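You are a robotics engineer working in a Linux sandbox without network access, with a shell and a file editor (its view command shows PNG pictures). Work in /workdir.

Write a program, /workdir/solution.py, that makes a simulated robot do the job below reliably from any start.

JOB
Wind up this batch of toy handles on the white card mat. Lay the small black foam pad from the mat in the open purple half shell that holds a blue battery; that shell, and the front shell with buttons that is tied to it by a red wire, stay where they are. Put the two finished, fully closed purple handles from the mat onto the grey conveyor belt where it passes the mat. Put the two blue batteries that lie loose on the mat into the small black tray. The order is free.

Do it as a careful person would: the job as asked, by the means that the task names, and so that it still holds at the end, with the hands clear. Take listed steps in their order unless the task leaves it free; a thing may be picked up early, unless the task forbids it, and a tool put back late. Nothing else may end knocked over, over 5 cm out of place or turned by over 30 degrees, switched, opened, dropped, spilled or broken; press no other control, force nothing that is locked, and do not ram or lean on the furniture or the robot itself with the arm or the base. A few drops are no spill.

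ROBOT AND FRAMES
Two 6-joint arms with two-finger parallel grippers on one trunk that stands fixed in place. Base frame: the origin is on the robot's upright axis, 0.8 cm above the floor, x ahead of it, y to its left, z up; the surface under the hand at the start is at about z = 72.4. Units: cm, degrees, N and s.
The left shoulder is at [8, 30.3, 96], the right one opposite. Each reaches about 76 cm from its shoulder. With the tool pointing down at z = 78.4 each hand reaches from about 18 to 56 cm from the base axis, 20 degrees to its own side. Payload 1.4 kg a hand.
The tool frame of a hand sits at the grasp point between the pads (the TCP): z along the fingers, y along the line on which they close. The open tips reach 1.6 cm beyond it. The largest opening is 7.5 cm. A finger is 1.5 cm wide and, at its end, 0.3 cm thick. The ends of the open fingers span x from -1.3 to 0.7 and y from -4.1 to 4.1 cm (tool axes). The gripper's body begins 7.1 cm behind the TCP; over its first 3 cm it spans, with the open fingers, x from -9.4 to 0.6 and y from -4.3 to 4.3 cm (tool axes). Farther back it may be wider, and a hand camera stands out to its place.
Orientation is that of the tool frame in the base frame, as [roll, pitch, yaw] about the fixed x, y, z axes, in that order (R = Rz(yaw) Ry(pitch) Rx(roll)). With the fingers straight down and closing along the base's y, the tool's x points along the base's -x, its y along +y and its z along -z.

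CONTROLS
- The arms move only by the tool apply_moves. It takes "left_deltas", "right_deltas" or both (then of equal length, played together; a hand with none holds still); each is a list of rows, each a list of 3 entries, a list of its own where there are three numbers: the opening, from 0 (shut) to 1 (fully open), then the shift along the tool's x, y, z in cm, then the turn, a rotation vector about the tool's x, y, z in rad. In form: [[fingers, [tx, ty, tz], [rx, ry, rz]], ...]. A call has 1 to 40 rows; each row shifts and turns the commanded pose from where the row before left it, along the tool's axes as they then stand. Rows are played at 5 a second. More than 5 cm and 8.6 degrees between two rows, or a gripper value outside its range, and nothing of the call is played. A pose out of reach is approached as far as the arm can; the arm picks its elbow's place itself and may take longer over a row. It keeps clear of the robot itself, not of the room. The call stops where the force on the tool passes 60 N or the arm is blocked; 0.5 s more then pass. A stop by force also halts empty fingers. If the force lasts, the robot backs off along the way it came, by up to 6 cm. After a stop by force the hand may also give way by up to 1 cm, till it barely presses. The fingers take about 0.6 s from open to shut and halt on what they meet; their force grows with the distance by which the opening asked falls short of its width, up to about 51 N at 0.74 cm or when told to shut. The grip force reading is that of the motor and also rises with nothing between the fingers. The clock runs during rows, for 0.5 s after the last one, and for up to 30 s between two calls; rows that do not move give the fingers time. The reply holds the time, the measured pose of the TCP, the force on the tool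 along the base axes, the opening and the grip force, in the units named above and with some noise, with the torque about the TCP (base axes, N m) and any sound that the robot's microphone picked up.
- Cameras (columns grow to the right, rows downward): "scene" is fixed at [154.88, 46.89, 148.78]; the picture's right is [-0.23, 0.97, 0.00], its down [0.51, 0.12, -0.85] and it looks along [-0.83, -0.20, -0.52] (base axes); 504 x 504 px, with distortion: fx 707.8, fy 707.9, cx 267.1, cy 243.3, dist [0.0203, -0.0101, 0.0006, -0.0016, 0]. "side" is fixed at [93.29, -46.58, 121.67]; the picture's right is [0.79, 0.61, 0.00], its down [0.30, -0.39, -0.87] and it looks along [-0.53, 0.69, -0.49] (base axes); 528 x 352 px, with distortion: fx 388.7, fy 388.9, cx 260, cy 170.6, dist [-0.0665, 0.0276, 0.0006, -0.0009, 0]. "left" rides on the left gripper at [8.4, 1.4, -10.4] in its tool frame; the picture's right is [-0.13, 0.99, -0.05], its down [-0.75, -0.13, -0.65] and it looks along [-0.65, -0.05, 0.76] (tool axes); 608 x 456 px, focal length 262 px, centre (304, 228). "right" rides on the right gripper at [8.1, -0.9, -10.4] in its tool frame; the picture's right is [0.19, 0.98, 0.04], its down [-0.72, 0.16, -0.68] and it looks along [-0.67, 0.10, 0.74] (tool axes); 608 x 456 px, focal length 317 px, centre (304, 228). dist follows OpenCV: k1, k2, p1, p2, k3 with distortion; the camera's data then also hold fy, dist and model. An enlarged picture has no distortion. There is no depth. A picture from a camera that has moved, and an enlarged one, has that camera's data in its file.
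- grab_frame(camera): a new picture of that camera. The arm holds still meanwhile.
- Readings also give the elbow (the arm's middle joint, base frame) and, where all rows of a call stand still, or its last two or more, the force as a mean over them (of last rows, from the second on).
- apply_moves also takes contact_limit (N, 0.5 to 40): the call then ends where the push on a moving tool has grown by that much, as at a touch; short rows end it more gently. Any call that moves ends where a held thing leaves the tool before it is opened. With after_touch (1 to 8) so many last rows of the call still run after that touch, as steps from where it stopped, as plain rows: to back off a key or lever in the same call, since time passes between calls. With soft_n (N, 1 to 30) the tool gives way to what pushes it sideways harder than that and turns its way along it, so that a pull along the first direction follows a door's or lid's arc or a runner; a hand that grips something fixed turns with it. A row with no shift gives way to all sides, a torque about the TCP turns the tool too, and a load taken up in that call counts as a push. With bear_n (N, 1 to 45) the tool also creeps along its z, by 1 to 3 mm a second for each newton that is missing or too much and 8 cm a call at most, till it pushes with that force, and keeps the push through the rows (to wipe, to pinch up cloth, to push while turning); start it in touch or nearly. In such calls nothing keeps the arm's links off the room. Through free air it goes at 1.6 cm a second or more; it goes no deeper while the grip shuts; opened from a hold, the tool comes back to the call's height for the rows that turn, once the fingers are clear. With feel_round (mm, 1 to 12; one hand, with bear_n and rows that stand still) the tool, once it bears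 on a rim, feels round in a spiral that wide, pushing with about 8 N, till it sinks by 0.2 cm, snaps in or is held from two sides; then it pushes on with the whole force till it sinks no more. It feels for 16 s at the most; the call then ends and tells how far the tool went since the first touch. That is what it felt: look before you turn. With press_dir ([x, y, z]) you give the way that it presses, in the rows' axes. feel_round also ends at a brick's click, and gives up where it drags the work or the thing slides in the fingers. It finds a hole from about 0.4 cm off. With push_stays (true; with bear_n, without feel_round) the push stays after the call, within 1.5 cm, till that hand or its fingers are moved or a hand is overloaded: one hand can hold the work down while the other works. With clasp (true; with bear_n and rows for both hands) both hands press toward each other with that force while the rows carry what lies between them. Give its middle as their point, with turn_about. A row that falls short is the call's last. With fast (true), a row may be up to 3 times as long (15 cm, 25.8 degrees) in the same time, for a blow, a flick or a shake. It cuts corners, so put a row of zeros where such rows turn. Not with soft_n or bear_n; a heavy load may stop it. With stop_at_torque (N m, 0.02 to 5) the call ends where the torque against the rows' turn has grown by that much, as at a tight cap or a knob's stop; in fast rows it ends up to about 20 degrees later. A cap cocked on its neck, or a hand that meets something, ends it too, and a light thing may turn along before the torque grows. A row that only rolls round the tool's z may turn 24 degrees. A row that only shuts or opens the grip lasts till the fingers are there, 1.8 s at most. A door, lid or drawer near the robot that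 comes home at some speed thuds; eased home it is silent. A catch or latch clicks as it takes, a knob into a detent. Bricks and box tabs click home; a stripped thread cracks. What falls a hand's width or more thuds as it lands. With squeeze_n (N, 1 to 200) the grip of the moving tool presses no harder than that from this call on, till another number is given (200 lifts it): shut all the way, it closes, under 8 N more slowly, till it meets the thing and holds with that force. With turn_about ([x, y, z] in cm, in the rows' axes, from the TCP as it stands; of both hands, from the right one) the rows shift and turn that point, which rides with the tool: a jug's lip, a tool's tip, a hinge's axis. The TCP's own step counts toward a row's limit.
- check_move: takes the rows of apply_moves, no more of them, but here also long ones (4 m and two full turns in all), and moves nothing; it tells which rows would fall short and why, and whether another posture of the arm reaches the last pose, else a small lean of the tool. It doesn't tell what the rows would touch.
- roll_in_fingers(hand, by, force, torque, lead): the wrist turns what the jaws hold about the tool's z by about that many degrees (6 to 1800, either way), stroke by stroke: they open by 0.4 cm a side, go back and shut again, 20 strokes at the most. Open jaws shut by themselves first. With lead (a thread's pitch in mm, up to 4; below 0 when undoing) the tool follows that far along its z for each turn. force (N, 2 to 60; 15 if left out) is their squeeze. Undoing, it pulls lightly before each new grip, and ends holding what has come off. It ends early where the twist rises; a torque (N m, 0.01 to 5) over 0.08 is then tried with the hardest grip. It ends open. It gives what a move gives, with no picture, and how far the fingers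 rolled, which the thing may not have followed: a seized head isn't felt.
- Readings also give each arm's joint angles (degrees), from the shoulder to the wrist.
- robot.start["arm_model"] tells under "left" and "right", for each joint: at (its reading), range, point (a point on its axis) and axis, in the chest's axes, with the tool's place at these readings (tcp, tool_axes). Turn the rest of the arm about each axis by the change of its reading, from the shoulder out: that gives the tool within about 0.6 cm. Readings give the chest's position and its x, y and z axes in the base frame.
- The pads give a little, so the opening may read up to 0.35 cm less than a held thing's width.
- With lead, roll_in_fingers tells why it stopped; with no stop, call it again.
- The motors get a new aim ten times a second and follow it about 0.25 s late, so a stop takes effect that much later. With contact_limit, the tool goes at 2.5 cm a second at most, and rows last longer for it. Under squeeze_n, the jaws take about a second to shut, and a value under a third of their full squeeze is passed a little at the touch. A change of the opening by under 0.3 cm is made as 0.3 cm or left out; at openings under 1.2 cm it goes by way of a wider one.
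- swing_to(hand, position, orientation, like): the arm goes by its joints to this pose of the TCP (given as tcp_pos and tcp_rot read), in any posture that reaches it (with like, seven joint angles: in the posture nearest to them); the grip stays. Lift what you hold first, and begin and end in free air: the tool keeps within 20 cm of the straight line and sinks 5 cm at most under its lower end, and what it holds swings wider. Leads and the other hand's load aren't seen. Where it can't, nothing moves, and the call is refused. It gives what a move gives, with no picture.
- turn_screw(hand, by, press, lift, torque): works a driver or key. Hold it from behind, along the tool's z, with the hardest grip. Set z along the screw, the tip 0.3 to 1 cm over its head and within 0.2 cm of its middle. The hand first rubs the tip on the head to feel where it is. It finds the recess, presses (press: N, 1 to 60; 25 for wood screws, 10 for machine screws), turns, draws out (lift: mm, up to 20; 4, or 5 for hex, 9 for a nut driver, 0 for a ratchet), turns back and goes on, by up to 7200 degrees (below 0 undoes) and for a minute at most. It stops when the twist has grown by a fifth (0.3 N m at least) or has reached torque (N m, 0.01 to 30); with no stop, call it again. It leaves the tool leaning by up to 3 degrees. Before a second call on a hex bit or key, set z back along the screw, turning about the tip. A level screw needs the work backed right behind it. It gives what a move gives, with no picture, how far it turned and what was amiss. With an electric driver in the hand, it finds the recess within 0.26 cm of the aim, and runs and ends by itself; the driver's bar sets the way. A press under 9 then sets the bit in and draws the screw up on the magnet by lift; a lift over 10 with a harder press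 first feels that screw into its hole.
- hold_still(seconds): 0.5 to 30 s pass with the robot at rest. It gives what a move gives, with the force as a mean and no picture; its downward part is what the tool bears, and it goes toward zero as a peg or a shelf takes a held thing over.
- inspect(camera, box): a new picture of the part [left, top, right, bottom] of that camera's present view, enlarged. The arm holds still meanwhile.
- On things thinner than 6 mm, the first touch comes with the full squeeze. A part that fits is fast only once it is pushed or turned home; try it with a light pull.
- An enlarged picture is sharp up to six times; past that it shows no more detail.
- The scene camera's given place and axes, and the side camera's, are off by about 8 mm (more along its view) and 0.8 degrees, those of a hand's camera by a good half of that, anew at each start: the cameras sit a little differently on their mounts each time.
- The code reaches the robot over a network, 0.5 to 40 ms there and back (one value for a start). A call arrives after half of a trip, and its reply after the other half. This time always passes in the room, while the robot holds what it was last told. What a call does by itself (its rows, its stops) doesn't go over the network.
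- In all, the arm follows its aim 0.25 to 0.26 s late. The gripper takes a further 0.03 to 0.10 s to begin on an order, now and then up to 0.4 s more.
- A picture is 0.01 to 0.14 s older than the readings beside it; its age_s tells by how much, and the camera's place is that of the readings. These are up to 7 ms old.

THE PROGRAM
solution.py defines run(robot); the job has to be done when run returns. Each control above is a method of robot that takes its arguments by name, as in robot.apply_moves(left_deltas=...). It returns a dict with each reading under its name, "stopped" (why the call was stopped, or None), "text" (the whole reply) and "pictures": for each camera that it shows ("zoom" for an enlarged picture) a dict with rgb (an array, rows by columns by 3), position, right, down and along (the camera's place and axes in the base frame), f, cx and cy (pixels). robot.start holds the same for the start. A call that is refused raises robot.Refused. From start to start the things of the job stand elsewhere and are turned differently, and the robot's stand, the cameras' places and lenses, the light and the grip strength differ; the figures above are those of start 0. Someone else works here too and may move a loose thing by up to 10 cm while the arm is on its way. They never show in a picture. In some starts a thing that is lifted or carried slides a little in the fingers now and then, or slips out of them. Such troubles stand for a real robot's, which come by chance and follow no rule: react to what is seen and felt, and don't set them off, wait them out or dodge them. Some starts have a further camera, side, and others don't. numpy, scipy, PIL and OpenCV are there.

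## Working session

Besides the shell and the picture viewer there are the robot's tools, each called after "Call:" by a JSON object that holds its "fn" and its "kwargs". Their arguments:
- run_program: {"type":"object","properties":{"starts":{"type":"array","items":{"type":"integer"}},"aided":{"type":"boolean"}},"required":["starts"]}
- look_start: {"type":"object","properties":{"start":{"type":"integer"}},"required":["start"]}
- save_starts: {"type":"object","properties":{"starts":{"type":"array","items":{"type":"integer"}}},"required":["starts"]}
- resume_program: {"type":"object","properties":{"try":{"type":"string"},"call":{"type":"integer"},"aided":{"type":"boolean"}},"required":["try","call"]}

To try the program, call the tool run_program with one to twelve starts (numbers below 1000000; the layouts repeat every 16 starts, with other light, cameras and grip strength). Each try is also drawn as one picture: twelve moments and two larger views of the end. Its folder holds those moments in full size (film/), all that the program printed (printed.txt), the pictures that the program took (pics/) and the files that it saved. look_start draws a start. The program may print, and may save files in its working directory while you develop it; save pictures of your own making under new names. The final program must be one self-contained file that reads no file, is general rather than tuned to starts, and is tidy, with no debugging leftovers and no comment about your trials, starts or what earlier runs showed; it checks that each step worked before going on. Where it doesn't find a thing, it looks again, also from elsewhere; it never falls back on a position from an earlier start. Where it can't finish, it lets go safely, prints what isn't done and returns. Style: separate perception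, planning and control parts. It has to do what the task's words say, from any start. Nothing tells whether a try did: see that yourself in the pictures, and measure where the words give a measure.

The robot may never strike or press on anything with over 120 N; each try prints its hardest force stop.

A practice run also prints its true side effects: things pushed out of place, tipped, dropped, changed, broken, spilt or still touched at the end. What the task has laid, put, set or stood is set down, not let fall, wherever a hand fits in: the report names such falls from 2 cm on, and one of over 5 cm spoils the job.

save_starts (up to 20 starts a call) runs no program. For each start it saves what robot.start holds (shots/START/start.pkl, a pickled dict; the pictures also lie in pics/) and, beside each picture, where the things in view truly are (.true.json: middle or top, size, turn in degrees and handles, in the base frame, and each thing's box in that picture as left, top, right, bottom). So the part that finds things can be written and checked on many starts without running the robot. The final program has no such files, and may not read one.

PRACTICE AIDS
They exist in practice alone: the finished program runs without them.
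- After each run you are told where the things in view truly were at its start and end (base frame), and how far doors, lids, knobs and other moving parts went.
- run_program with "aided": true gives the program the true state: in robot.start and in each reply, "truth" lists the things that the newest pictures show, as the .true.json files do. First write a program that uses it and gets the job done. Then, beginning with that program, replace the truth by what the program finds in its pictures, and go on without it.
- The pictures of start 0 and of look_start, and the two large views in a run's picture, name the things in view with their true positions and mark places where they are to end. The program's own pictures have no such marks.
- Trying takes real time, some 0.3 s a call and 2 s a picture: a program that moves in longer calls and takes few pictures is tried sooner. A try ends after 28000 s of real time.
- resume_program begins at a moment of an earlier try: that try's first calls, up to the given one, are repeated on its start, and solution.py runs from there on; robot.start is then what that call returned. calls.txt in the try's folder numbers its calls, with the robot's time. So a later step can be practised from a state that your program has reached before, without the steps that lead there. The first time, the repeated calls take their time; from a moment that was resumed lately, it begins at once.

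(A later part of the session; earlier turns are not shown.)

```bash
cd /workdir && cat src/g_job.py
```

```text
# ======================================================================================
# The job
# ======================================================================================

REST_AZIMUTH = {"left": 35 * DEG, "right": -35 * DEG}
# Places to look at, as shares of the mat's length, with the wrist's roll in degrees.
LEFT_LOOKS = [(0.18, 0), (0.16, 55), (-0.05, -10)]
RIGHT_LOOKS = [(-0.25, -65), (-0.32, 0), (-0.45, 65)]


def folded(azimuth):
    """The joints of an arm that is drawn in."""
    return np.array([azimuth, -5 * DEG, 90 * DEG, 80 * DEG, 0, 0])


class Job:
    def __init__(self, robot):
        self.robot = robot
        self.arms = {side: Arm(robot, side) for side in ("left", "right")}
        self.planner = Planner({side: arm.eye for side, arm in self.arms.items()})
        self.shoulder_z = self.arms["left"].kinematics.base[2]
        self.bench = self.layout = self.active = None
        self.sides = []
        self.failures = []

    # ---------------------------------------------------------------- getting about

    def travel(self, arm, pose):
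        """Take an empty hand to a pose, with the other arm out of the way."""
        if self.active not in (None, arm):
            self.rest()
        self.active = arm
        floor = self.bench.z + TRAVEL_HEIGHT if self.sides else self.shoulder_z + 1
        arm.go(self.planner.travel(arm.side, arm.pose, pose, floor), 3.0, 1.5)

    def rest(self):
        if self.active is not None:
            self.travel(self.active, self.active.kinematics.forward(folded(REST_AZIMUTH[self.active.side])))
            self.active = None

    # ---------------------------------------------------------------- looking

    def overview(self):
        height, width = self.robot.start["pictures"]["scene"]["rgb"].shape[:2]
        return enlarged(self.robot, "scene", [0, 0, width, height])

    def scene_views(self, camera, mat):
        """The scene camera's whole view and a sharper one of the mat, with the arms aside."""
        zone = Box(mat.at(-0.15 * mat.length, -0.1 * mat.width), mat.yaw, 1.35 * mat.length, 1.3 * mat.width)
        pixels = camera.project(Raster(zone, 0.5).points().reshape(-1, 3))

        def hidden(arm, azimuth):
            return sample(arm_mask(camera, arm.kinematics, folded(azimuth)), pixels).mean()

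        gain, side, azimuth = max(
            (hidden(arm, REST_AZIMUTH[side]) - hidden(arm, share * REST_AZIMUTH[side]),
             side, share * REST_AZIMUTH[side])
            for side, arm in self.arms.items() for share in (-1.3, -0.6, 0.0))
        self.rest()
        if gain > 0.03:
            self.travel(self.arms[side], self.arms[side].kinematics.forward(folded(azimuth)))
        tiles = [enlarged(self.robot, "scene", box) for box in tiling(pixels, camera.size)]
        views = [self.overview(), stitched(tiles)]
        for view, arm in product(views, self.arms.values()):
            view.pose = camera.pose
            view.usable *= ~arm_mask(view, arm.kinematics, arm.joints)
        return views

    def sight(self, arm):
        """A picture from the hand, which also tells where the hand truly is."""
        sighting = Sighting(arm.eye, arm.picture(), arm.reading("width"))
        if arm.side in self.sides:
            self.bench.locate(sighting)
            arm.slack = difference(arm.kinematics.forward(sighting.joints + arm.eye.offsets), sighting.tool)
        return sighting

    def close_up(self, arm, sighting, thing):
        """An enlarged picture of a thing, from where a sighting has just been made."""
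        size = arm.picture_size // 2
        corner = np.clip(sighting.view.project(thing.centre) - size / 2, 0, arm.picture_size - size).astype(int)
        view = replace(arm.picture([*corner, *corner + size]), pose=sighting.view.pose)
        view.usable *= ~gripper_mask(view, arm.eye.mount, sighting.opening)
        return view

    def nearest_arm(self, place):
        return min((self.arms[side] for side in self.sides or self.arms),
                   key=lambda arm: np.linalg.norm(arm.kinematics.base - place))

    def look_at(self, arm, place, height, roll):
        pose = self.planner.look(arm.side, place, height, roll)
        if pose is None:
            return []
        self.travel(arm, pose)
        return [self.sight(arm)]

    def look_round(self, variant):
        """Hand pictures of the whole mat; each variant takes them from other places."""
        mat = self.bench.mat
        rounds = [(self.nearest_arm(mat.at(0.2 * mat.length)), LEFT_LOOKS),
                  (self.nearest_arm(mat.at(-0.7 * mat.length)), RIGHT_LOOKS)]
        shift, twist = 0.15 * mat.width * np.sin(2.0 * variant), 25 * np.sin(2.7 * variant)
        return [sighting for arm, looks in rounds for share, roll in looks
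                for sighting in self.look_at(arm, mat.at(share * mat.length, shift), 15, (roll + twist) * DEG)]

    def find_bench(self):
        """Find the mat with the scene camera, and its height with a first look from a hand."""
        for azimuth in (1.0, -0.6, 0.2):
            for arm in self.arms.values():
                self.active = None
                self.travel(arm, arm.kinematics.forward(folded(azimuth * REST_AZIMUTH[arm.side])))
            camera = self.overview()
            found = find_mat(camera, self.shoulder_z - 17)
            if found is not None:
                break
        else:
            raise Setback("the mat wasn't found")
        for self.active in self.arms.values():
            self.rest()
        self.bench = Bench(*self.scene_views(camera, found[0]), *found)
        mat = self.bench.mat
        for along, across, roll in ((0.1, 0.1, 0), (0.2, -0.2, 40), (-0.15, 0.3, -40), (0.4, 0.2, 60)):
            place = mat.at(along * mat.length, across * mat.width)
            for sighting in self.look_at(self.nearest_arm(place), place, 21, roll * DEG):
                if self.bench.locate(sighting, rough=True) and len(sighting.rays) >= 20:
                    return self.bench.adjust([sighting])
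        raise Setback("the height of the mat wasn't found")

    def set_up(self):
        self.find_bench()
        sightings = self.look_round(0)
        self.bench.calibrate(sightings)
        sightings = [sighting for sighting in sightings if len(sighting.rays)]
        self.sides = [side for side, arm in self.arms.items()
                      if any(sighting.eye is arm.eye for sighting in sightings)]
        views = [self.bench.overview, self.bench.closeup] + [sighting.view for sighting in sightings]
        self.layout = Finder(self.bench, views).layout()

    def survey(self, variant):
        views = [sighting.view for sighting in self.look_round(variant)]
        views += self.scene_views(self.bench.overview, self.bench.mat)
        self.layout = Finder(self.bench, views).layout()

    def track(self, arm, thing, others, neighbours=()):
        """Where a new picture from the hand shows a thing, if that is about where it was,
        and if none of the neighbours has been moved."""
        sighting = self.sight(arm)
        views = [self.close_up(arm, sighting, thing) if thing.kind is PAD else sighting.view]
        found = Finder(self.bench, views).tracked(thing, others)
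        if found is None:
            raise Setback(f"the {thing.kind.name} isn't where it was expected")
        for neighbour in neighbours:
            around = [found] + [other for other in others if other is not neighbour]
            if Finder(self.bench, [sighting.view]).gone(neighbour, around):
                raise Setback(f"the {neighbour.kind.name} has been moved")
        return found

    # ---------------------------------------------------------------- moving things

    @staticmethod
    def holds(arm, transfer):
        if transfer.take.thing.kind is PAD:
            return arm.reading("width") > arm.opening + 0.22 or arm.reading("gripper_force") > 1.5
        return 0.5 < arm.reading("width") / transfer.span.waist < 1.35

    def take(self, arm, transfer):
        stop, others = transfer.take, self.layout.things
        rule, above = HANDLING[stop.thing.kind], 0.6 * stop.thing.height + 1.2
        large = [other for other in others if other.kind in (HANDLE, OPEN_SHELL, FRONT_SHELL, TRAY)]
        arm.opening = transfer.span.opening
        self.travel(arm, stop.tool(HOVER_HEIGHT))
        stop.thing = self.track(arm, stop.thing, others, [] if self.failed(stop.thing) else large)
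        arm.go([stop.tool(above)], 0.8)
        stop.thing = self.track(arm, stop.thing, others)
        arm.settle(stop.tool(above), 0.2)
        if arm.lower(stop.tool()) > 0.45 * stop.thing.height:
            arm.move([stop.tool(HOVER_HEIGHT)], 1.0)
            raise Setback(f"the fingers met something on the way to the {stop.thing.kind.name}")
        arm.shut(rule.shut, rule.squeeze)
        if not self.holds(arm, transfer):
            arm.open(transfer.span.opening)
            arm.move([stop.tool(HOVER_HEIGHT)], 1.0)
            raise Setback(f"the fingers missed the {stop.thing.kind.name}")

    def bring(self, arm, transfer):
        """Carry the thing along its path, and aim it by a fresh look at its goal."""
        stop = transfer.leave
        arm.go(transfer.path[:1], 0.8, 0.6)
        arm.go(transfer.path[1:], 1.6)
        holder = holder_for(self.layout, stop.thing.kind)
        if holder is None:
            self.sight(arm)
        else:
            held = stop.thing.put(arm.pose @ np.linalg.inv(stop.grip))
            found = self.track(arm, holder, self.layout.without(holder).things + [held])
            stop.thing = stop.thing.put(found.pose @ np.linalg.inv(holder.pose) @ stop.thing.pose)
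            self.layout.things[self.layout.things.index(holder)] = found
        above = shifted(stop.tool(), 2.0 * UP)
        arm.go([above], 0.8)
        self.sight(arm)
        arm.settle(above, 0.4 if holder is None else 0.15)
        if not self.holds(arm, transfer):
            raise Setback(f"the {stop.thing.kind.name} slipped out")

    def bring_back(self, arm, transfer):
        """Set the thing down where it came from, or else as near to there as the arm gets."""
        nearest = np.linalg.norm((transfer.path - arm.pose)[:, :3, 3], axis=1).argmin()
        with suppress(Setback):
            arm.go(transfer.path[nearest::-1], 1.2)
        stop = transfer.take
        below = shifted(stop.thing.pose, (arm.pose - stop.tool())[:3, 3] * [1, 1, 0])
        self.set_down(arm, replace(stop, thing=stop.thing.put(below)), transfer.span)

    @staticmethod
    def set_down(arm, stop, span):
        """Lower the thing, let go and draw back.  Fingers that can't open on after a short rise
        have jammed in the holder and taken it along: that is put down and left with a narrower opening."""
        opening = span.release(stop.thing.kind)
        for rise in (0.7, 1.1, 1.6):
            with suppress(Setback):
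                arm.lower(stop.tool())
            arm.open(opening)
            arm.move([shifted(stop.tool(0.3), rise * UP)], 0.4)
            if arm.open(span.release(stop.thing.kind, 1)):
                break
            opening = arm.reading("width") - 0.35
        else:
            arm.open(opening)
        arm.move([stop.tool(HOVER_HEIGHT)], 0.4)

    def transfer(self, transfer):
        """Move one thing to its goal and see that it lies there."""
        arm, thing = self.arms[transfer.side], transfer.take.thing
        self.layout = self.layout.without(thing)
        self.take(arm, transfer)
        try:
            self.bring(arm, transfer)
        except Exception:
            if self.holds(arm, transfer):
                self.bring_back(arm, transfer)
            raise
        self.set_down(arm, transfer.leave, transfer.span)
        result = self.track(arm, transfer.leave.thing, self.layout.things)
        self.layout.things.append(result)
        if not is_done(self.layout, result):
            raise Setback(f"the {thing.kind.name} didn't stay at its goal")

    # ---------------------------------------------------------------- the whole job

    def missing(self, kind):
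        """How many things of a kind are not yet seen at their goal."""
        things = self.layout.all(kind) if self.layout else []
        return max(WANTED[kind] - sum(is_done(self.layout, thing) for thing in things), 0)

    def failed(self, thing):
        """How often it has gone wrong to move a thing from where it lies."""
        return sum(other.kind is thing.kind and np.linalg.norm(other.centre - thing.centre) < 1.5
                   for other in self.failures)

    def waiting(self, kind):
        """The things of a kind that can be moved now, those nearest to the belt first.
        The handles can be told from the shells only where these have been found."""
        layout = self.layout
        if not all([layout.belt, layout.one(FRONT_SHELL)] if kind is HANDLE else [holder_for(layout, kind)]):
            return []
        loose = sorted((thing for thing in layout.all(kind) if not is_done(layout, thing)),
                       key=lambda thing: max(layout.mat.distance(thing.centre), 0))
        return sorted((thing for thing in loose[:self.missing(kind)] if self.failed(thing) < 5),
                      key=lambda thing: layout.mat.local(thing.centre)[1])

    def move_all(self, things):
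        """Move the things in turn, till one of them calls for a new look."""
        for k, thing in enumerate(things):
            follower = next((other for other in things[k + 1:] if other.kind is thing.kind), None)
            transfer = self.planner.transfer(self.layout, thing, follower, self.sides)
            if transfer is None:
                print(f"No way found to move the {thing.kind.name}.")
                self.failures += [thing, thing]
                continue
            try:
                self.transfer(transfer)
            except Setback as setback:
                print(f"Looking again: {setback}.")
                self.failures.append(thing)
                self.planner.failed_grips.append(transfer.take.tool())
                return

    def work(self):
        self.set_up()
        fruitless = 0
        for variant in range(1, 16):
            things = [thing for kind in WANTED for thing in self.waiting(kind)]
            fruitless += not things
            if fruitless > 2 or not any(map(self.missing, WANTED)):
                return
            self.move_all(sorted(things, key=lambda thing: self.failed(thing) // 2))
            self.survey(variant)


def run(robot):
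    job = Job(robot)
    for step in (job.work, job.rest):
        try:
            step()
        except (Setback, robot.Refused) as trouble:
            print(f"Giving up: {trouble}.")
    for kind in WANTED:
        if job.missing(kind):
            print(f"Not done: {job.missing(kind)} x {kind.name} not seen at its goal.")
```

Call:
{"fn": "run_program", "kwargs": {"starts": [5006], "aided": true}}

```text
start 5006: the program ran to its end; ended at 360 s after 213 calls; force stops 0; side effects: none; picture: runs/027_start5006/film.png
truly, at the start (base frame, cm): foam pad middle [50.6, 37.5, 84.1]; toy handle number one middle [47.8, 24.0, 84.3], turned -77.0 degrees; finished handle number twelve middle [33.4, 17.3, 85.4], turned -173.0 degrees; conveyor belt top [81.9, 25.1, 83.3], turned -85.0 degrees; finished handle number fourteen middle [61.5, 13.2, 85.4], turned 177.0 degrees; spare battery middle [41.9, 6.7, 84.3], turned 106.0 degrees; small parts tray top [50.4, -6.9, 83.6], turned -89.0 degrees; spare battery middle [53.0, 10.5, 84.3], turned 92.0 degrees; spare back shell middle [47.5, -26.7, 84.4], turned 97.0 degrees; shell tray middle [49.0, -28.5, 85.8], turned -83.0 degrees; spare back shell middle [48.2, -35.3, 84.4], turned 96.0 degrees; cracked back shell middle [50.5, -30.8, 84.4], turned -83.0 degrees; spare back shell middle [49.8, -22.1, 84.4], turned -83.0 degrees; finished handle number twelve minus button middle [33.1, 19.5, 87.1], slid to -0.0 (shut 0.0, open 0.1); finished handle number twelve plus button middle [33.3, 18.1, 87.2], slid to -0.0 (shut 0.0, open 0.1); finished handle number twelve mode button middle [33.5, 16.7, 87.3], slid to -0.0 (shut 0.0, open 0.1)
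truly, at the end (base frame, cm): foam pad middle [42.2, 22.6, 85.5]; toy handle number one middle [47.8, 23.9, 84.3], turned -77.0 degrees; finished handle number twelve middle [72.3, 15.0, 85.1], turned -176.0 degrees; conveyor belt top [81.9, 25.1, 83.3], turned -85.0 degrees; finished handle number fourteen middle [74.9, 37.2, 85.1], turned 10.0 degrees; spare battery middle [52.3, -6.3, 84.4], turned 79.0 degrees; small parts tray top [50.4, -6.9, 83.6], turned -89.0 degrees; spare battery middle [47.5, -7.1, 84.4], turned 55.0 degrees; crumpled wad of tape middle [30.7, 55.1, 89.0], turned -13.0 degrees; flat strip of tape middle [31.1, 52.1, 83.6], turned -100.0 degrees; flat strip of tape middle [29.5, 28.6, 83.6], turned -53.0 degrees; spare back shell middle [48.2, -35.3, 84.4], turned 96.0 degrees; start button middle [55.6, -47.3, 90.6], slid to -0.0 (shut 0.0, open 0.4); stop button middle [55.9, -51.6, 90.6], slid to -0.0 (shut 0.0, open 0.4); shell tray middle [49.0, -28.5, 85.8], turned -83.0 degrees; cracked back shell middle [50.5, -30.8, 84.4], turned -83.0 degrees
truly, parts that move: finished handle number twelve minus button slides from 0 (shut) to 1 (open) mm: -0 at the start, -0 to -0 on the way, -0 at the end; finished handle number twelve plus button slides from 0 (shut) to 1 (open) mm: -0 at the start, -0 to -0 on the way, -0 at the end; finished handle number twelve mode button slides from 0 (shut) to 1 (open) mm: -0 at the start, -0 to -0 on the way, -0 at the end; start button slides from 0 (shut) to 4 (open) mm: -0 at the start, -0 to -0 on the way, -0 at the end; stop button slides from 0 (shut) to 4 (open) mm: -0 at the start, -0 to -0 on the way, -0 at the end; toy handle number one minus button slides from 0 (shut) to 1 (open) mm: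 -0 at the start, -0 to -0 on the way, -0 at the end; toy handle number one plus button slides from 0 (shut) to 1 (open) mm: -0 at the start, -0 to -0 on the way, -0 at the end; toy handle number one mode button slides from 0 (shut) to 1 (open) mm: -0 at the start, -0 to -0 on the way, -0 at the end
Looking again: the handle isn't where it was expected.
```

```bash
cd /workdir && cat runs/027_start5006/dbg.txt | cut -c1-200 | head -120; grep -n "" runs/027_start5006/calls.txt | sed -n 45,85p | cut -c1-160
```

```text
  #1 l p3.0 [ 26.94  44.65 106.05] err [-0.11 -0.17 -0.35] Fz -2.5 w 7.51 pl 0.65 sag 0.18
  #2 r p3.0 [ 26.94 -44.65 106.05] err [ 0.02 -0.07 -0.06] Fz 2.8 w 7.51 pl 0.65 sag 0.03
  #4 l p3.0 [ 26.94  44.65 106.05] err [-0.06 -0.11 -0.22] Fz -2.4 w 7.51 pl 0.65 sag 0.29
  #5 r p3.0 [ 26.94 -44.65 106.05] err [ 0.01 -0.09 -0.06] Fz 2.1 w 7.51 pl 0.65 sag 0.06
  #19 l p3.0 [39.66 30.88 99.99] err [-0.03  0.2   0.42] Fz -2.2 w 7.51 pl 0.65 sag 0.08
  #20 sight 0 slack [0. 0. 0. 0. 0. 0.]
adjust [46.71 27.6  83.19] 36.7 [174]
  #21 l p3.0 [43.87 37.31 98.19] err [ 0.01 -0.21  0.51] Fz -2.3 w 7.51 pl 0.57 sag -0.15
  #22 sight 0 slack [0. 0. 0. 0. 0. 0.]
  #23 l p3.0 [44.42 36.31 98.19] err [ 0.03  0.19 -0.37] Fz 1.5 w 7.51 pl 0.58 sag 0.03
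  #24 sight 0 slack [0. 0. 0. 0. 0. 0.]
  #25 l p3.0 [44.78 25.1  98.19] err [0.08 0.16 0.15] Fz 1.4 w 7.51 pl 0.58 sag -0.05
  #26 sight 0 slack [0. 0. 0. 0. 0. 0.]
  #27 l p3.0 [ 26.94  44.65 106.05] err [ 0.22  0.04 -0.16] Fz 1.6 w 7.51 pl 0.52 sag 0.03
  #28 r p3.0 [41.33  6.54 98.19] err [-0.02 -0.15 -0.46] Fz -3.0 w 7.51 pl 0.77 sag 0.23
  #29 sight 0 slack [0. 0. 0. 0. 0. 0.]
  #30 r p3.0 [41.4   3.   98.19] err [-0.13  0.14  0.08] Fz 0.9 w 7.51 pl 0.77 sag 0.19
  #31 sight 0 slack [0. 0. 0. 0. 0. 0.]
  #32 r p3.0 [44.37 -1.28 98.19] err [ 0.14  0.11 -0.06] Fz 0.8 w 7.51 pl 0.77 sag 0.21
  #33 sight 0 slack [0. 0. 0. 0. 0. 0.]
adjust [46.54 26.96 82.95] 36.6 [158, 144, 129, 111, 84, 28]
adjust [46.53 26.96 82.93] 36.5 [150, 134, 118, 107, 81, 23]
shell? 0.78 2 130
shell? 0.11 -8 43
shell? 0.25 -3 94
shell? 0.78 -2 141
shell? 0.1 -8 37
shell? 0.27 8 86
cand tray 1.42
tray rim 0.86
cand hammer's head 0.13
hammer 0.92
laid pad -0.73 -2.7
LAYOUT ha[-15.3, -13.0] ha[-7.9, 14.8] fr[-7.9, 0.6] op[-3.1, -0.1] ba[-19.8, 7.5] ba[-17.2, -4.1] tr[-34.3, 0.5] ha[19.7, -19.0] ha[21.7, -4.4] fo[10.0, -4.7] [  0.   -18.27  -0.2 ]
PLAN battery left a-0>-0 b-24 span0 m12 @-3.0,-0.0,-36 c2.7 lift3.0 [52.45 10.29 82.93] [46.7  -7.2  83.03]
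  #34 r p3.0 [ 26.94 -44.65 106.05] err [ 0.02 -0.06  0.17] Fz -0.1 w 7.51 pl 0.81 sag 0.13
  #35 l p3.0 [51.97 10.28 89.7 ] err [-0.1   0.06  0.23] Fz 1.3 w 3.15 pl 0.57 sag -0.07
  #36 sight 26 slack [-0.21 -0.13 -0.14  0.03  0.31 -0.06]
track battery 0.92 1.0 [ 0.07 -0.01  0.  ] 0
  #37 l p0.8 [52.04 10.27 86.74] err [ 0.01 -0.05  0.13] Fz 2.1 w 3.15 pl 0.57 sag -0.13
  #38 sight 22 slack [-0.21 -0.28 -0.2   0.02  0.12 -0.17]
track battery 0.77 1.0 [-0.01  0.    0.  ] 0
  #39 l p0.4 [52.02 10.27 86.59] err [ 0.   -0.1   0.06] Fz 1.4 w 3.15 pl 0.57 sag -0.17
  #40 l p0.4 [52.03 10.22 85.68] err [-0.15 -0.12 -0.27] Fz -0.1 w 3.15 pl 0.51 sag -0.05
  #41 l p0.4 [52.02 10.27 84.7 ] err [ 0.02 -0.03  0.08] Fz 3.1 w 3.15 pl 0.51 sag -0.09
  #42 shut w 1.41 14.8 [52.05 10.24 84.78]
  #43 l p0.8 [51.97 10.28 87.7 ] err [-0.07  0.   -0.5 ] Fz -2.4 w 1.41 pl 0.61 sag 0.1
  #44 l p1.6 [46.31 -6.91 87.7 ] err [0.06 0.12 0.11] Fz -0.9 w 1.41 pl 0.66 sag 0.07
  #45 sight 0 slack [ 0.  0.  0. -0. -0.  0.]
track tray 0.76 0.93 [ 0.36 -0.12  0.  ]
  #46 l p0.8 [46.67 -7.03 86.8 ] err [0.02 0.08 0.03] Fz -1.3 w 1.41 pl 0.66 sag 0.05
  #47 sight 0 slack [ 0.  0.  0. -0.  0. -0.]
  #48 l p0.4 [46.69 -6.98 86.16] err [-0.04  0.1  -0.05] Fz 1.5 w 1.41 pl 0.67 sag 0.07
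  #49 l p0.4 [46.68 -7.01 85.48] err [-0.02  0.07  0.03] Fz 1.3 w 1.41 pl 0.67 sag 0.06
  #50 l p0.4 [46.67 -7.03 84.8 ] err [ 0.2  -0.14  0.46] Fz 3.1 w 1.41 pl 0.67 sag -0.17
  #51 l p0.4 [46.67 -7.03 84.8 ] err [ 0.2  -0.14  0.46] Fz 5.4 w 1.41 pl 0.67 sag -0.41
  #52 open 1.89 1.92
  #53 l p0.4 [46.67 -7.03 85.8 ] err [-0.07  0.1  -0.48] Fz -1.2 w 1.92 pl 0.65 sag -0.19
  #54 open 1.89 1.92
  #55 l p0.4 [46.67 -7.03 89.8 ] err [-0.03  0.12 -0.06] Fz -1.5 w 1.92 pl 0.65 sag -0.17
  #56 sight 0 slack [ 0.  0.  0. -0. -0. -0.]
track battery 0.95 1.0 [ 0.81 -0.1   0.  ] -2
PLAN battery right a-0>-0 b-16 span0 m12 @1.2,0.5,-12 c1.1 lift3.0 [41.12  6.48 82.93] [51.22 -6.76 83.03]
  #57 l p3.0 [ 26.94  44.65 106.05] err [ 0.2   0.13 -0.36] Fz 2.9 w 1.92 pl 0.67 sag 0.01
  #58 r p3.0 [40.82  6.39 89.73] err [-0.07 -0.01  0.35] Fz 0.9 w 3.15 pl 0.77 sag -0.02
  #59 sight 48 slack [ 0.16 -0.07 -0.03 -0.18 -0.05 -0.05]
track battery 0.84 1.0 [ 0.04 -0.    0.  ] 0
  #60 r p0.8 [40.86  6.4  86.78] err [ 0.01  0.04 -0.23] Fz 1.1 w 3.15 pl 0.76 sag 0.1
  #61 sight 18 slack [ 0.39 -0.05 -0.03 -0.21 -0.11 -0.11]
track battery 0.82 1.0 [0.01 0.02 0.  ] 0
  #62 r p0.4 [40.87  6.43 86.4 ] err [-0.05 -0.05 -0.09] Fz 1.1 w 3.15 pl 0.76 sag 0.14
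  #63 r p0.4 [40.84  6.4  85.52] err [0.05 0.05 0.12] Fz 1.1 w 3.15 pl 0.8 sag 0.09
  #64 r p0.4 [40.87  6.43 84.73] err [0.04 0.03 0.21] Fz 2.2 w 3.15 pl 0.8 sag -0.02
  #65 shut w 1.44 16.1 [40.93  6.52 84.63]
  #66 r p0.8 [40.82  6.39 87.73] err [ 0.17 -0.09  0.14] Fz 0.8 w 1.44 pl 0.79 sag -0.09
  #67 r p1.6 [50.91 -6.7  87.73] err [-0.16  0.01 -0.24] Fz -1.2 w 1.44 pl 0.75 sag 0.01
  #68 sight 0 slack [-0. -0.  0.  0.  0. -0.]
track tray 0.9 0.9 [ 0.24 -0.    0.  ]
  #69 r p0.8 [51.15 -6.7  86.83] err [-0.09 -0.04 -0.08] Fz -1.3 w 1.44 pl 0.75 sag 0.05
  #70 sight 0 slack [ 0.  0.  0.  0. -0. -0.]
  #71 r p0.4 [51.11 -6.72 85.79] err [0.   0.1  0.29] Fz 1.7 w 1.44 pl 0.72 sag -0.09
  #72 r p0.4 [51.15 -6.7  84.83] err [-0.04 -0.04 -0.22] Fz 0.7 w 1.44 pl 0.69 sag 0.01
  #73 open 1.92 1.92
  #74 r p0.4 [51.15 -6.7  85.83] err [ 0.1   0.09 -0.05] Fz -1.6 w 1.92 pl 0.68 sag 0.04
  #75 open 1.92 1.92
  #76 r p0.4 [51.15 -6.7  89.83] err [0.12 0.1  0.08] Fz -3.2 w 1.92 pl 0.7 sag -0.0
  #77 sight 0 slack [ 0.  0.  0.  0.  0. -0.]
track battery 0.93 1.0 [0.2  0.36 0.  ] 1
PLAN handle left a-20>-34 b-8 span0 m7 @6.7,6.9,0 c6.0 lift2.5 [61.11 13.17 82.93] [71.02 36.19 82.63]
  #78 r p3.0 [ 26.94 -44.65 106.05] err [-0.06 -0.01 -0.17] Fz 3.3 w 1.92 pl 0.71 sag 0.09
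  #79 l p3.0 [58.94 13.46 90.65] err [-0.4   0.15 -0.64] Fz 1.2 w 5.22 pl 0.71 sag 0.31
  #80 sight 40 slack [-0.15 -0.   -0.27  0.4   0.04  0.09]
track handle 0.98 0.95 [0.41 0.02 0.  ] 0
  #81 l p0.8 [59.47 13.02 89.18] err [ 0.15 -0.04  0.24] Fz -2.2 w 5.22 pl 0.76 sag 0.23
  #82 sight 37 slack [-0.13  0.02 -0.19  0.42 -0.02  0.12]
track handle 0.98 0.94 [-0.06 -0.01  0.  ] 0
  #83 l p0.4 [59.91 13.01 88.53] err [-0.07  0.02  0.11] Fz -0.4 w 5.22 pl 0.76 sag 0.17
  #84 l p0.4 [60.19 13.01 87.57] err [ 0.07 -0.1   0.  ] Fz -1.4 w 5.22 pl 0.76 sag 0.17
  #85 l p0.4 [60.47 13.   86.61] err [ 0.08 -0.15  0.3 ] Fz 0.5 w 5.22 pl 0.76 sag 0.01
  #86 l p0.4 [60.75 13.   85.65] err [-0.14 -0.13 -0.1 ] Fz 0.7 w 5.22 pl 0.76 sag 0.06
  #87 shut w 3.74 33.6 [60.81 12.88 85.52]
  #88 l p0.8 [60.76 13.35 88.15] err [-0.28  0.01 -0.31] Fz -2.8 w 3.74 pl 0.79 sag 0.2
  #89 l p1.6 [70.41 36.29 88.03] err [-0.21 -0.08 -0.5 ] Fz -1.8 w 3.74 pl 0.76 sag 0.44
  #90 sight 13 slack [ 0.04 -0.34 -0.12 -0.05 -0.08 -0.1 ]
  #91 l p0.8 [70.41 36.29 87.23] err [-0.29 -0.07 -0.8 ] Fz -0.3 w 3.74 pl 0.8 sag 0.81
  #92 sight 12 slack [ 0.09 -0.37 -0.18 -0.02 -0.13 -0.12]
  #93 l p0.4 [70.29 36.25 85.8 ] err [ 0.01 -0.08  0.12] Fz -0.5 w 3.74 pl 0.8 sag 0.75
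  #94 l p0.4 [70.41 36.29 85.23] err [ 0.02 -0.08  0.23] Fz 2.0 w 3.74 pl 0.8 sag 0.63
  #98 open 5.69 5.74
  #99 l p0.4 [70.21 36.27 86.23] err [0.42 0.08 0.39] Fz -0.5 w 5.74 pl 0.79 sag 0.44
  #101 open 6.69 6.73
  #102 l p0.4 [67.05 35.99 90.23] err [ 0.33 -0.    0.08] Fz -0.7 w 6.73 pl 0.79 sag 0.39
  #103 sight 20 slack [ 0.1  -0.24 -0.21 -0.04 -0.25  0.08]
track handle 0.82 0.83 [-2.32  2.45  0.  ] 10
  #104 l p3.0 [40.51 36.44 97.93] err [ 0.21  0.08 -0.03] Fz 1.9 w 6.73 pl 0.79 sag 0.41
  #105 sight 159 slack [ 0.1  -0.04 -0.05 -0.17 -0.14 -0.22]
  #106 l p3.0 [40.63 35.33 97.93] err [-0.1   0.2   0.12] Fz -0.1 w 6.73 pl 0.79 sag 0.36
  #107 sight 122 slack [ 0.04  0.18 -0.01  0.07 -0.21  0.15]
  #108 l p3.0 [41.43 23.73 97.93] err [-0.13  0.17  0.18] Fz -0.8 w 6.73 pl 0.79 sag 0.27
  #109 sight 144 slack [-0.11  0.08 -0.06  0.23 -0.09  0.1 ]
45:45 73.4 s inspect
46:46 74.9 s apply_moves
47:47 75.0 s inspect
48:48 76.6 s apply_moves
49:49 78.1 s apply_moves
50:50 79.5 s apply_moves
51:51 80.8 s apply_moves
52:52 81.9 s apply_moves
53:53 83.5 s apply_moves
54:54 84.4 s apply_moves
55:55 87.8 s apply_moves
56:56 87.8 s inspect
57:57 95.0 s apply_moves
58:58 100.6 s apply_moves
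59:59 100.6 s inspect
60:60 102.7 s apply_moves
61:61 102.7 s inspect
62:62 104.0 s apply_moves
63:63 105.9 s apply_moves
64:64 107.5 s apply_moves
65:65 110.2 s apply_moves
66:66 112.4 s apply_moves
67:67 115.8 s apply_moves
68:68 115.8 s inspect
69:69 117.4 s apply_moves
70:70 117.4 s inspect
71:71 119.2 s apply_moves
72:72 121.2 s apply_moves
73:73 122.3 s apply_moves
74:74 124.7 s apply_moves
75:75 125.6 s apply_moves
76:76 129.3 s apply_moves
77:77 129.4 s inspect
78:78 146.1 s apply_moves
79:79 151.2 s apply_moves
80:80 151.2 s inspect
81:81 153.1 s apply_moves
82:82 153.2 s inspect
83:83 155.0 s apply_moves
84:84 156.7 s apply_moves
85:85 158.3 s apply_moves
```

```bash
cd /workdir && cat src/f_control.py src/z_dev.py
```

```text
# ======================================================================================
# Control
# ======================================================================================

LEVER = np.repeat([1.0, 15.0], 3)     # weighs a pose's turn against its shift


class Setback(Exception):
    """A step didn't go as planned; the bench has to be looked over anew."""


class Trail:
    """How far a soft arm stays behind its command: by the tool's sag, and by each
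    joint's play against the way in which it has turned last."""

    USUAL_PLAY = np.array([0.2, 0.65, 0.35, 0.2, 0.25, 0.25]) * DEG
    MOST_SAG = np.repeat([3.0, 4 * DEG], 3)

    def __init__(self, kinematics):
        self.kinematics, self.play, self.sag = kinematics, self.USUAL_PLAY, np.zeros(6)
        self.record = [np.zeros((7, 6))]

    def command(self, joints, ways):
        return nudged(self.kinematics.forward(joints + self.play * ways), self.sag)

    def learn(self, joints, ways, command):
        pose = self.kinematics.forward(joints)
        effects = np.array([difference(pose, self.kinematics.forward(joints + step)) / DEG
                            for step in np.diag(ways) * DEG])
        lag = difference(pose, command)
        self.record.append(np.vstack([effects, lag]) * LEVER)
        changes = np.hstack(np.diff(self.record, axis=0)).T
        trust = 1 / self.USUAL_PLAY
        self.play = np.linalg.lstsq(np.vstack([changes[:, :6], np.diag(trust)]),
                                    np.r_[changes[:, 6], np.ones(6)], rcond=None)[0]
        self.sag = np.clip((self.sag + lag - self.play @ effects) / 2, -self.MOST_SAG, self.MOST_SAG)


class Arm:
    """One arm with its gripper and camera.  It takes true poses, and allows for what lies
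    between the truth and the readings (slack) and between the readings and the command."""

    def __init__(self, robot, side):
        self.robot, self.side, self.readings = robot, side, robot.start
        self.kinematics = Kinematics(robot.start["arm_model"][side],
                                     np.array(robot.start["chest position"]))
        camera = View.of(robot.start["pictures"][side])
        self.eye = Eye(self.kinematics, np.linalg.inv(self.read_pose) @ camera.pose)
        self.picture_size = camera.size
        self.command, self.opening = self.read_pose, MAX_OPENING
        self.slack, self.trail = np.zeros(6), Trail(self.kinematics)

    def reading(self, name):
        return self.readings[f"{self.side}_{name}"]

    @property
    def read_pose(self):
        axes = Rotation.from_euler("xyz", self.reading("tcp_rot"), degrees=True).as_matrix()
        return make_pose(axes, self.reading("tcp_pos"))

    @property
    def joints(self):
        return self.kinematics.inverse(self.read_pose)[0]

    @property
    def pose(self):
        return nudged(self.kinematics.forward(self.joints + self.eye.offsets), self.slack)

    def play(self, steps, **options):
        """Send steps of the commanded pose.  Tells why the robot stopped early, if it did."""
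        rows = [[self.opening / MAX_OPENING, step[:3, 3].tolist(), turn_vector(step[:3, :3]).tolist()]
                for step in steps]
        self.readings = self.robot.apply_moves(**{f"{self.side}_deltas": rows}, **options)
        return "out of reach" if "out of reach" in self.readings["text"] else self.readings["stopped"]

    def move(self, path, pace):
        """Go through true poses by at most pace cm a row, taking up the joints' play first."""
        path = np.array([nudged(pose, -self.slack) for pose in [self.pose, *path]])
        aims = self.kinematics.inverse(path, self.eye.offsets)[0]
        ways = np.clip(np.diff(aims, axis=0) / (0.25 * DEG), -1, 1)
        ways = np.vstack([ways[0], ways])
        poses = paced([self.command, *map(self.trail.command, aims, ways)], pace)
        for first in range(0, len(poses) - 1, 40):
            part = poses[first:first + 41]
            stopped = self.play(np.linalg.inv(part[:-1]) @ part[1:])
            self.command = part[-1]
            if stopped or np.linalg.norm((self.command - self.read_pose)[:3, 3]) > 5.0:
                self.catch_up(part)
                raise Setback(f"the {self.side} arm didn't get on ({stopped or 'held back'})")
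        self.trail.learn(self.joints, ways[-1], self.command)

    def catch_up(self, commands):
        """Go on from where the arm has got to along a broken-off run of commands."""
        fine = paced(commands, 0.1)
        misses = [difference(self.read_pose, pose) for pose in fine]
        nearest = fine[np.linalg.norm(misses * LEVER, axis=1).argmin()]
        self.command = make_pose(nearest[:3, :3], self.read_pose[:3, 3])
        self.trail = Trail(self.kinematics)

    def go(self, path, pace, tolerance=0.9):
        """Move through free air, and see that the hand has got there."""
        for _ in range(4):
            self.move(path, pace)
            path = path[-1:]
            if np.linalg.norm((path[0] - self.pose)[:3, 3]) < tolerance:
                return
        raise Setback(f"the {self.side} hand didn't get to its aim")

    def settle(self, pose, tolerance):
        """Take out what is left of the level way to a pose near by."""
        for _ in range(4):
            miss = difference(pose, self.pose)
            if np.linalg.norm(miss[:2]) < tolerance:
                return
            self.move([shifted(pose, (min(miss[2], 0) - 0.15) * UP)], 0.4)

    def lower(self, pose):
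        """Go down to a pose in short stages, till something holds the soft arm up.
        Tells how far above the pose the hand has stayed."""
        count = int(max(self.pose[2, 3] - pose[2, 3], 0)) + 1
        for stage in [*between(self.pose, pose, np.arange(1, count + 1)[:, None] / count), pose]:
            if 0.25 < self.pose[2, 3] - stage[2, 3] < 2.0:
                self.move([stage], 0.4)
        return self.pose[2, 3] - pose[2, 3]

    def open(self, opening):
        """Open the fingers gently.  Tells whether they got that far."""
        width = self.reading("width")
        for self.opening in np.linspace(width, opening, max(int((opening - width) / 0.4), 1) + 1)[1:]:
            self.play([np.eye(4)] * 2, squeeze_n=10)
        return self.reading("width") > opening - 0.25

    def shut(self, opening, squeeze):
        self.opening = opening
        self.play([np.eye(4)] * 5, squeeze_n=squeeze)

    def picture(self, box=None):
        box = [0, 0, *self.picture_size] if box is None else box
        return enlarged(self.robot, self.side, box)


def enlarged(robot, camera, box):
    return View.of(robot.inspect(camera=camera, box=[int(edge) for edge in box])["pictures"]["zoom"])


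def paced(path, pace):
    """Poses along a path, at most pace cm and 7 degrees apart and closer at its ends."""
    changes = np.array([difference(start, end) for start, end in zip(path, path[1:])])
    efforts = np.maximum(np.linalg.norm(changes[:, :3], axis=1) / pace,
                         np.linalg.norm(changes[:, 3:], axis=1) / min(7 * DEG, 4 * DEG * pace))
    marks = np.r_[0, np.cumsum(efforts + 1e-6)]
    strides = np.r_[0, 0.5, np.ones(int(marks[-1])), 0.5, 0]
    places = np.interp(np.cumsum(strides) * marks[-1] / strides.sum(), marks, np.arange(len(path)))
    legs = np.minimum(places.astype(int), len(path) - 2)
    return np.array([nudged(path[leg], (place - leg) * changes[leg]) for leg, place in zip(legs, places)])


import pickle, time, traceback
np.set_printoptions(precision=2, suppress=True, linewidth=200)
_F = None
def DBG(*a):
    if _F: print(*a, file=_F, flush=True)
def _pack(r):
    r = dict(r); P = {}
    for c, p in (r.get('pictures') or {}).items():
        p = dict(p); p['png'] = cv2.imencode('.png', p.pop('rgb'))[1]; P[c] = p
    r['pictures'] = P
    return r
class _Rec:
    def __init__(self, robot):
        self.r, self.start, self.Refused = robot, robot.start, robot.Refused
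        self.f = open('calls.pkl', 'wb'); pickle.dump(_pack(robot.start), self.f); self.n = 0
    def __getattr__(self, name):
        def call(**k):
            r = getattr(self.r, name)(**k); self.n += 1
            pickle.dump((name, k, _pack(r)), self.f); self.f.flush()
            return r
        return call
def _wrap(cls, name, fn):
    old = getattr(cls, name)
    def new(self, *a, **k):
        r = old(self, *a, **k); fn(self, r, *a, **k); return r
    setattr(cls, name, new)
def _show(P, tr, L, *a):
    if tr is None: return DBG('PLAN none')
    g=tr.take.grip;a,a2=[np.arctan2(x.way_out[1],1)/DEG for x in(tr.take,tr.leave)];b=np.arcsin(np.clip(g[2,0]/np.cos(a*DEG),-1,1))/DEG;r=tr.leave.thing;H=holder_for(L,r.kind) or L.belt
    m=P.joints(tr.side,np.array([tr.take.tool(),tr.leave.tool()]))[1].min()/DEG;l=H.local(r.centre)
    if r.kind is HANDLE: l[1]=H.width/2-l[1]
    DBG(f"PLAN {r.kind.name} {tr.side} a{a:.0f}>{a2:.0f} b{b:.0f} span{tr.span.cost} m{m:.0f} @{l[0]:.1f},{l[1]:.1f},{wrapped(r.yaw-H.yaw,np.pi)/DEG:.0f} c{tr.cost:.1f} lift{(tr.path[0]-tr.take.tool())[2,3]:.1f}", tr.take.thing.centre, r.centre)
def _play(s, r, steps, **k):
    t = s.readings['text']; snd = [l for l in t.split('\n') if 'sound' in l.lower() or 'heard' in l.lower()]
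    if r or snd: DBG(f'  #{s.robot.n} STOP' if r else f'  #{s.robot.n}', r, snd)
_wrap(Planner, 'transfer', _show)
_wrap(Arm, 'play', _play)
_wrap(Arm, 'move', lambda s, r, path, pace, **k: DBG(f'  #{s.robot.n} {s.side[0]} p{pace}', path[-1][:3, 3], 'err', difference(path[-1], s.pose)[:3], 'Fz', s.reading('contact_force')[2], 'w', s.reading('width'), 'pl', round(s.trail.play[1] / DEG, 2), 'sag', round(s.trail.sag[2], 2)))
_wrap(Arm, 'shut', lambda s, r, *q: DBG(f'  #{s.robot.n} shut w', s.reading('width'), s.reading('gripper_force'), s.pose[:3, 3]))
_wrap(Arm, 'open', lambda s, r, q: DBG(f'  #{s.robot.n} open', round(q, 2), s.reading('width')))
_wrap(Job, 'sight', lambda s, r, arm: DBG(f'  #{s.robot.n} sight', len(r.rays), 'slack', arm.slack / np.repeat([1, DEG], 3)))
_wrap(Bench, 'adjust', lambda s, r, S: DBG('adjust', s.mat.centre, round(s.mat.width, 1), [len(x.rays) for x in S]))
_wrap(Finder, 'layout', lambda s, L: DBG('LAYOUT', ' '.join(f"{t.kind.name[:2]}{L.mat.local(t.centre)[:2].round(1).tolist()}{'*' if t.kind in WANTED and is_done(L, t) else ''}" for t in L.things), L.belt and L.mat.local(L.belt.at(0, L.belt.width / 2))))
def _bx(t): return None if t is None else (t.kind.name if isinstance(t, Thing) else None, t.centre, t.yaw, t.length, t.width, t.height)
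def _dump(F, what, **k):
    V = [(cv2.imencode('.png', np.uint8(np.clip(v.rgb + 0.5, 0, 255)))[1], v.pose, v.lens, cv2.imencode('.png', np.uint8(v.usable > 0.99))[1]) for v in F.views]
    if _F: pickle.dump(dict(what=what, n=_R.n, mat=_bx(F.mat), white=F.white, views=V, **k), open('finder.pkl', 'ab'))
_wrap(Finder, 'layout', lambda s, L: _dump(s, 'layout', things=[_bx(t) for t in L.things], belt=_bx(L.belt)))
_wrap(Finder, 'tracked', lambda s, r, thing, others: _dump(s, 'track', thing=_bx(thing), found=_bx(r), things=[_bx(t) for t in others]))
_run = run
def run(robot):
    global _F, _R
    _F = open('dbg.txt', 'w'); t = time.process_time()
    _R = _Rec(robot)
    try: _run(_R)
    except Exception: print(traceback.format_exc()[-900:])
    DBG('cpu', round(time.process_time() - t))
```

```bash
cd /workdir && sed -n '/PLAN foam/,$p' runs/027_start5006/dbg.txt | cut -c1-170 | head -50; grep -n "LAYOUT\|track handle" runs/027_start5006/dbg.txt | cut -c1-220
```

```text
PLAN foam pad left a-0>-0 b0 span0 m23 @-5.1,-0.0,0 c1.1 lift4.0 [50.14 37.4  82.93] [42.04 22.69 83.67]
  #157 l p3.0 [50.14 37.4  89.61] err [ 0.01 -0.07  0.05] Fz 2.2 w 3.37 pl 0.72 sag 0.6
  #158 sight 88 slack [ 0.33 -0.15 -0.07 -0.38 -0.31 -0.18]
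track pad 0.81 [0.06 0.   0.  ]
  #160 l p0.8 [50.12 37.46 86.51] err [-0.02  0.03  0.24] Fz 1.0 w 3.37 pl 0.72 sag 0.48
  #161 sight 78 slack [ 0.38 -0.21 -0.06 -0.37 -0.35 -0.17]
track pad 0.65 [ 0.03 -0.06  0.  ]
  #163 l p0.4 [50.15 37.46 86.05] err [ 0.04 -0.08  0.29] Fz 1.1 w 3.37 pl 0.72 sag 0.34
  #164 l p0.4 [50.16 37.49 85.33] err [ 0.06 -0.04  0.21] Fz 1.8 w 3.37 pl 0.72 sag 0.23
  #165 l p0.4 [50.17 37.51 84.61] err [ 0.03 -0.02  0.16] Fz 1.5 w 3.37 pl 0.72 sag 0.15
  #166 shut w 1.18 1.1 [50.19 37.56 84.57]
  #167 l p0.8 [50.14 37.4  88.61] err [-0.08  0.01 -0.3 ] Fz -2.1 w 1.18 pl 0.74 sag 0.29
  #168 l p1.6 [42.04 22.69 88.61] err [0.03 0.19 0.08] Fz -0.3 w 1.18 pl 0.74 sag 0.26
  #169 sight 110 slack [ 0.07  0.05 -0.14  0.11 -0.09  0.12]
track open shell 0.75 0.35 [-0.44 -0.06  0.  ] 0
  #170 l p0.8 [41.63 22.53 87.35] err [0.03 0.06 0.05] Fz 0.9 w 1.18 pl 0.74 sag 0.23
  #171 sight 98 slack [ 0.04  0.09 -0.06  0.19 -0.13  0.08]
  #172 l p0.4 [41.63 22.6  86.77] err [-0.    0.12  0.04] Fz 1.6 w 1.18 pl 0.74 sag 0.21
  #173 l p0.4 [41.63 22.57 86.06] err [0.03 0.03 0.02] Fz 1.8 w 1.18 pl 0.74 sag 0.19
  #174 l p0.4 [41.63 22.53 85.35] err [0.04 0.06 0.56] Fz 5.1 w 1.18 pl 0.74 sag -0.09
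  #175 l p0.4 [41.63 22.53 85.35] err [0.05 0.06 0.54] Fz 7.9 w 1.18 pl 0.74 sag -0.37
  #177 open 2.2 2.04
  #178 l p0.4 [41.63 22.53 86.35] err [ 0.03  0.06 -0.31] Fz -1.0 w 2.04 pl 0.75 sag -0.22
  #180 open 2.9 2.07
  #181 l p0.4 [41.63 22.53 85.35] err [0.09 0.01 0.57] Fz 7.9 w 2.11 pl 0.76 sag -0.5
  #182 l p0.4 [41.63 22.53 85.35] err [0.1  0.02 0.57] Fz 8.9 w 2.11 pl 0.76 sag -0.79
  #183 open 1.72 1.85
  #184 l p0.4 [41.63 22.53 86.75] err [-0.14  0.02 -0.63] Fz -2.0 w 1.81 pl 0.78 sag -0.49
  #186 open 2.9 2.89
  #187 l p0.4 [41.63 22.53 90.35] err [-0.21  0.01 -0.68] Fz -2.4 w 2.89 pl 0.78 sag -0.14
  #188 sight 112 slack [ 0.06  0.03 -0.12  0.12 -0.12  0.05]
laid pad 0.77 -5.15
  #190 l p3.0 [46.49 36.88 97.93] err [-0.09 -0.19 -0.17] Fz -2.9 w 2.89 pl 0.78 sag -0.05
  #191 sight 138 slack [ 0.07 -0.15 -0.03 -0.31 -0.03 -0.18]
  #192 l p3.0 [46.59 35.85 97.93] err [-0.02  0.08 -0.64] Fz -1.4 w 2.89 pl 0.78 sag 0.27
  #193 sight 136 slack [-0.01  0.1  -0.07 -0.1  -0.    0.15]
  #194 l p3.0 [47.38 25.05 97.93] err [0.04 0.19 0.17] Fz 2.5 w 2.89 pl 0.78 sag 0.18
  #195 sight 137 slack [-0.1   0.02 -0.04 -0.01  0.09  0.07]
  #196 l p3.0 [ 26.94  44.65 106.05] err [ 0.16 -0.16  0.03] Fz 2.6 w 2.89 pl 0.78 sag 0.17
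  #197 r p3.0 [44.61  6.4  97.93] err [ 0.01 -0.03  0.37] Fz 1.3 w 1.92 pl 0.71 sag -0.02
  #198 sight 105 slack [ 0.25 -0.04  0.03 -0.05 -0.    0.06]
  #199 r p3.0 [43.98  2.32 97.93] err [ 0.   -0.03 -0.58] Fz 2.5 w 1.92 pl 0.71 sag 0.28
  #200 sight 92 slack [-0.03  0.07 -0.02 -0.08 -0.04  0.32]
  #201 r p3.0 [46.26 -2.45 97.93] err [-0.02 -0.02  0.44] Fz -2.6 w 1.92 pl 0.71 sag 0.06
  #202 sight 49 slack [-0.22 -0.08  0.05  0.07  0.11 -0.15]
  #203 r p3.0 [ 26.94 -44.65 106.05] err [ 0.11 -0.02  0.03] Fz 1.3 w 1.92 pl 0.71 sag 0.05
shell? 0.72 2 102
shell? 0.26 -6 21
shell? 0.16 7 8
shell? 0.73 4 100
34:LAYOUT ha[-15.3, -13.0] ha[-7.9, 14.8] fr[-7.9, 0.6] op[-3.1, -0.1] ba[-19.8, 7.5] ba[-17.2, -4.1] tr[-34.3, 0.5] ha[19.7, -19.0] ha[21.7, -4.4] fo[10.0, -4.7] [  0.   -18.27  -0.2 ]
93:track handle 0.98 0.95 [0.41 0.02 0.  ] 0
96:track handle 0.98 0.94 [-0.06 -0.01  0.  ] 0
114:track handle 0.82 0.83 [-2.32  2.45  0.  ] 10
140:LAYOUT ha[7.3, -28.9]* ha[-7.8, 14.8] fr[-7.9, 0.6] op[-3.1, -0.1] ba[-34.3, 3.3]* ba[-34.0, -1.4]* tr[-34.3, 0.5] ha[19.7, -19.0] ha[21.2, -4.3] fo[10.0, -4.7] [  0.   -18.27  -0.2 ]
144:track handle 0.77 0.98 [-0.09  0.07  0.  ] -1
147:track handle 0.76 0.98 [-0.11  0.    0.  ] 0
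168:track handle 0.9 0.99 [-0.01  0.92  0.  ] -1
226:LAYOUT ha[-14.5, -23.6]* ha[7.4, -28.9]* fr[-8.0, 0.7] op[-3.1, -0.2] ba[-34.3, 3.3]* ba[-34.0, -1.3]* tr[-34.3, 0.5] ha[19.7, -19.0] ha[21.2, -4.3] fo[-3.8, 5.1]* [  0.   -18.27  -0.2 ]
```

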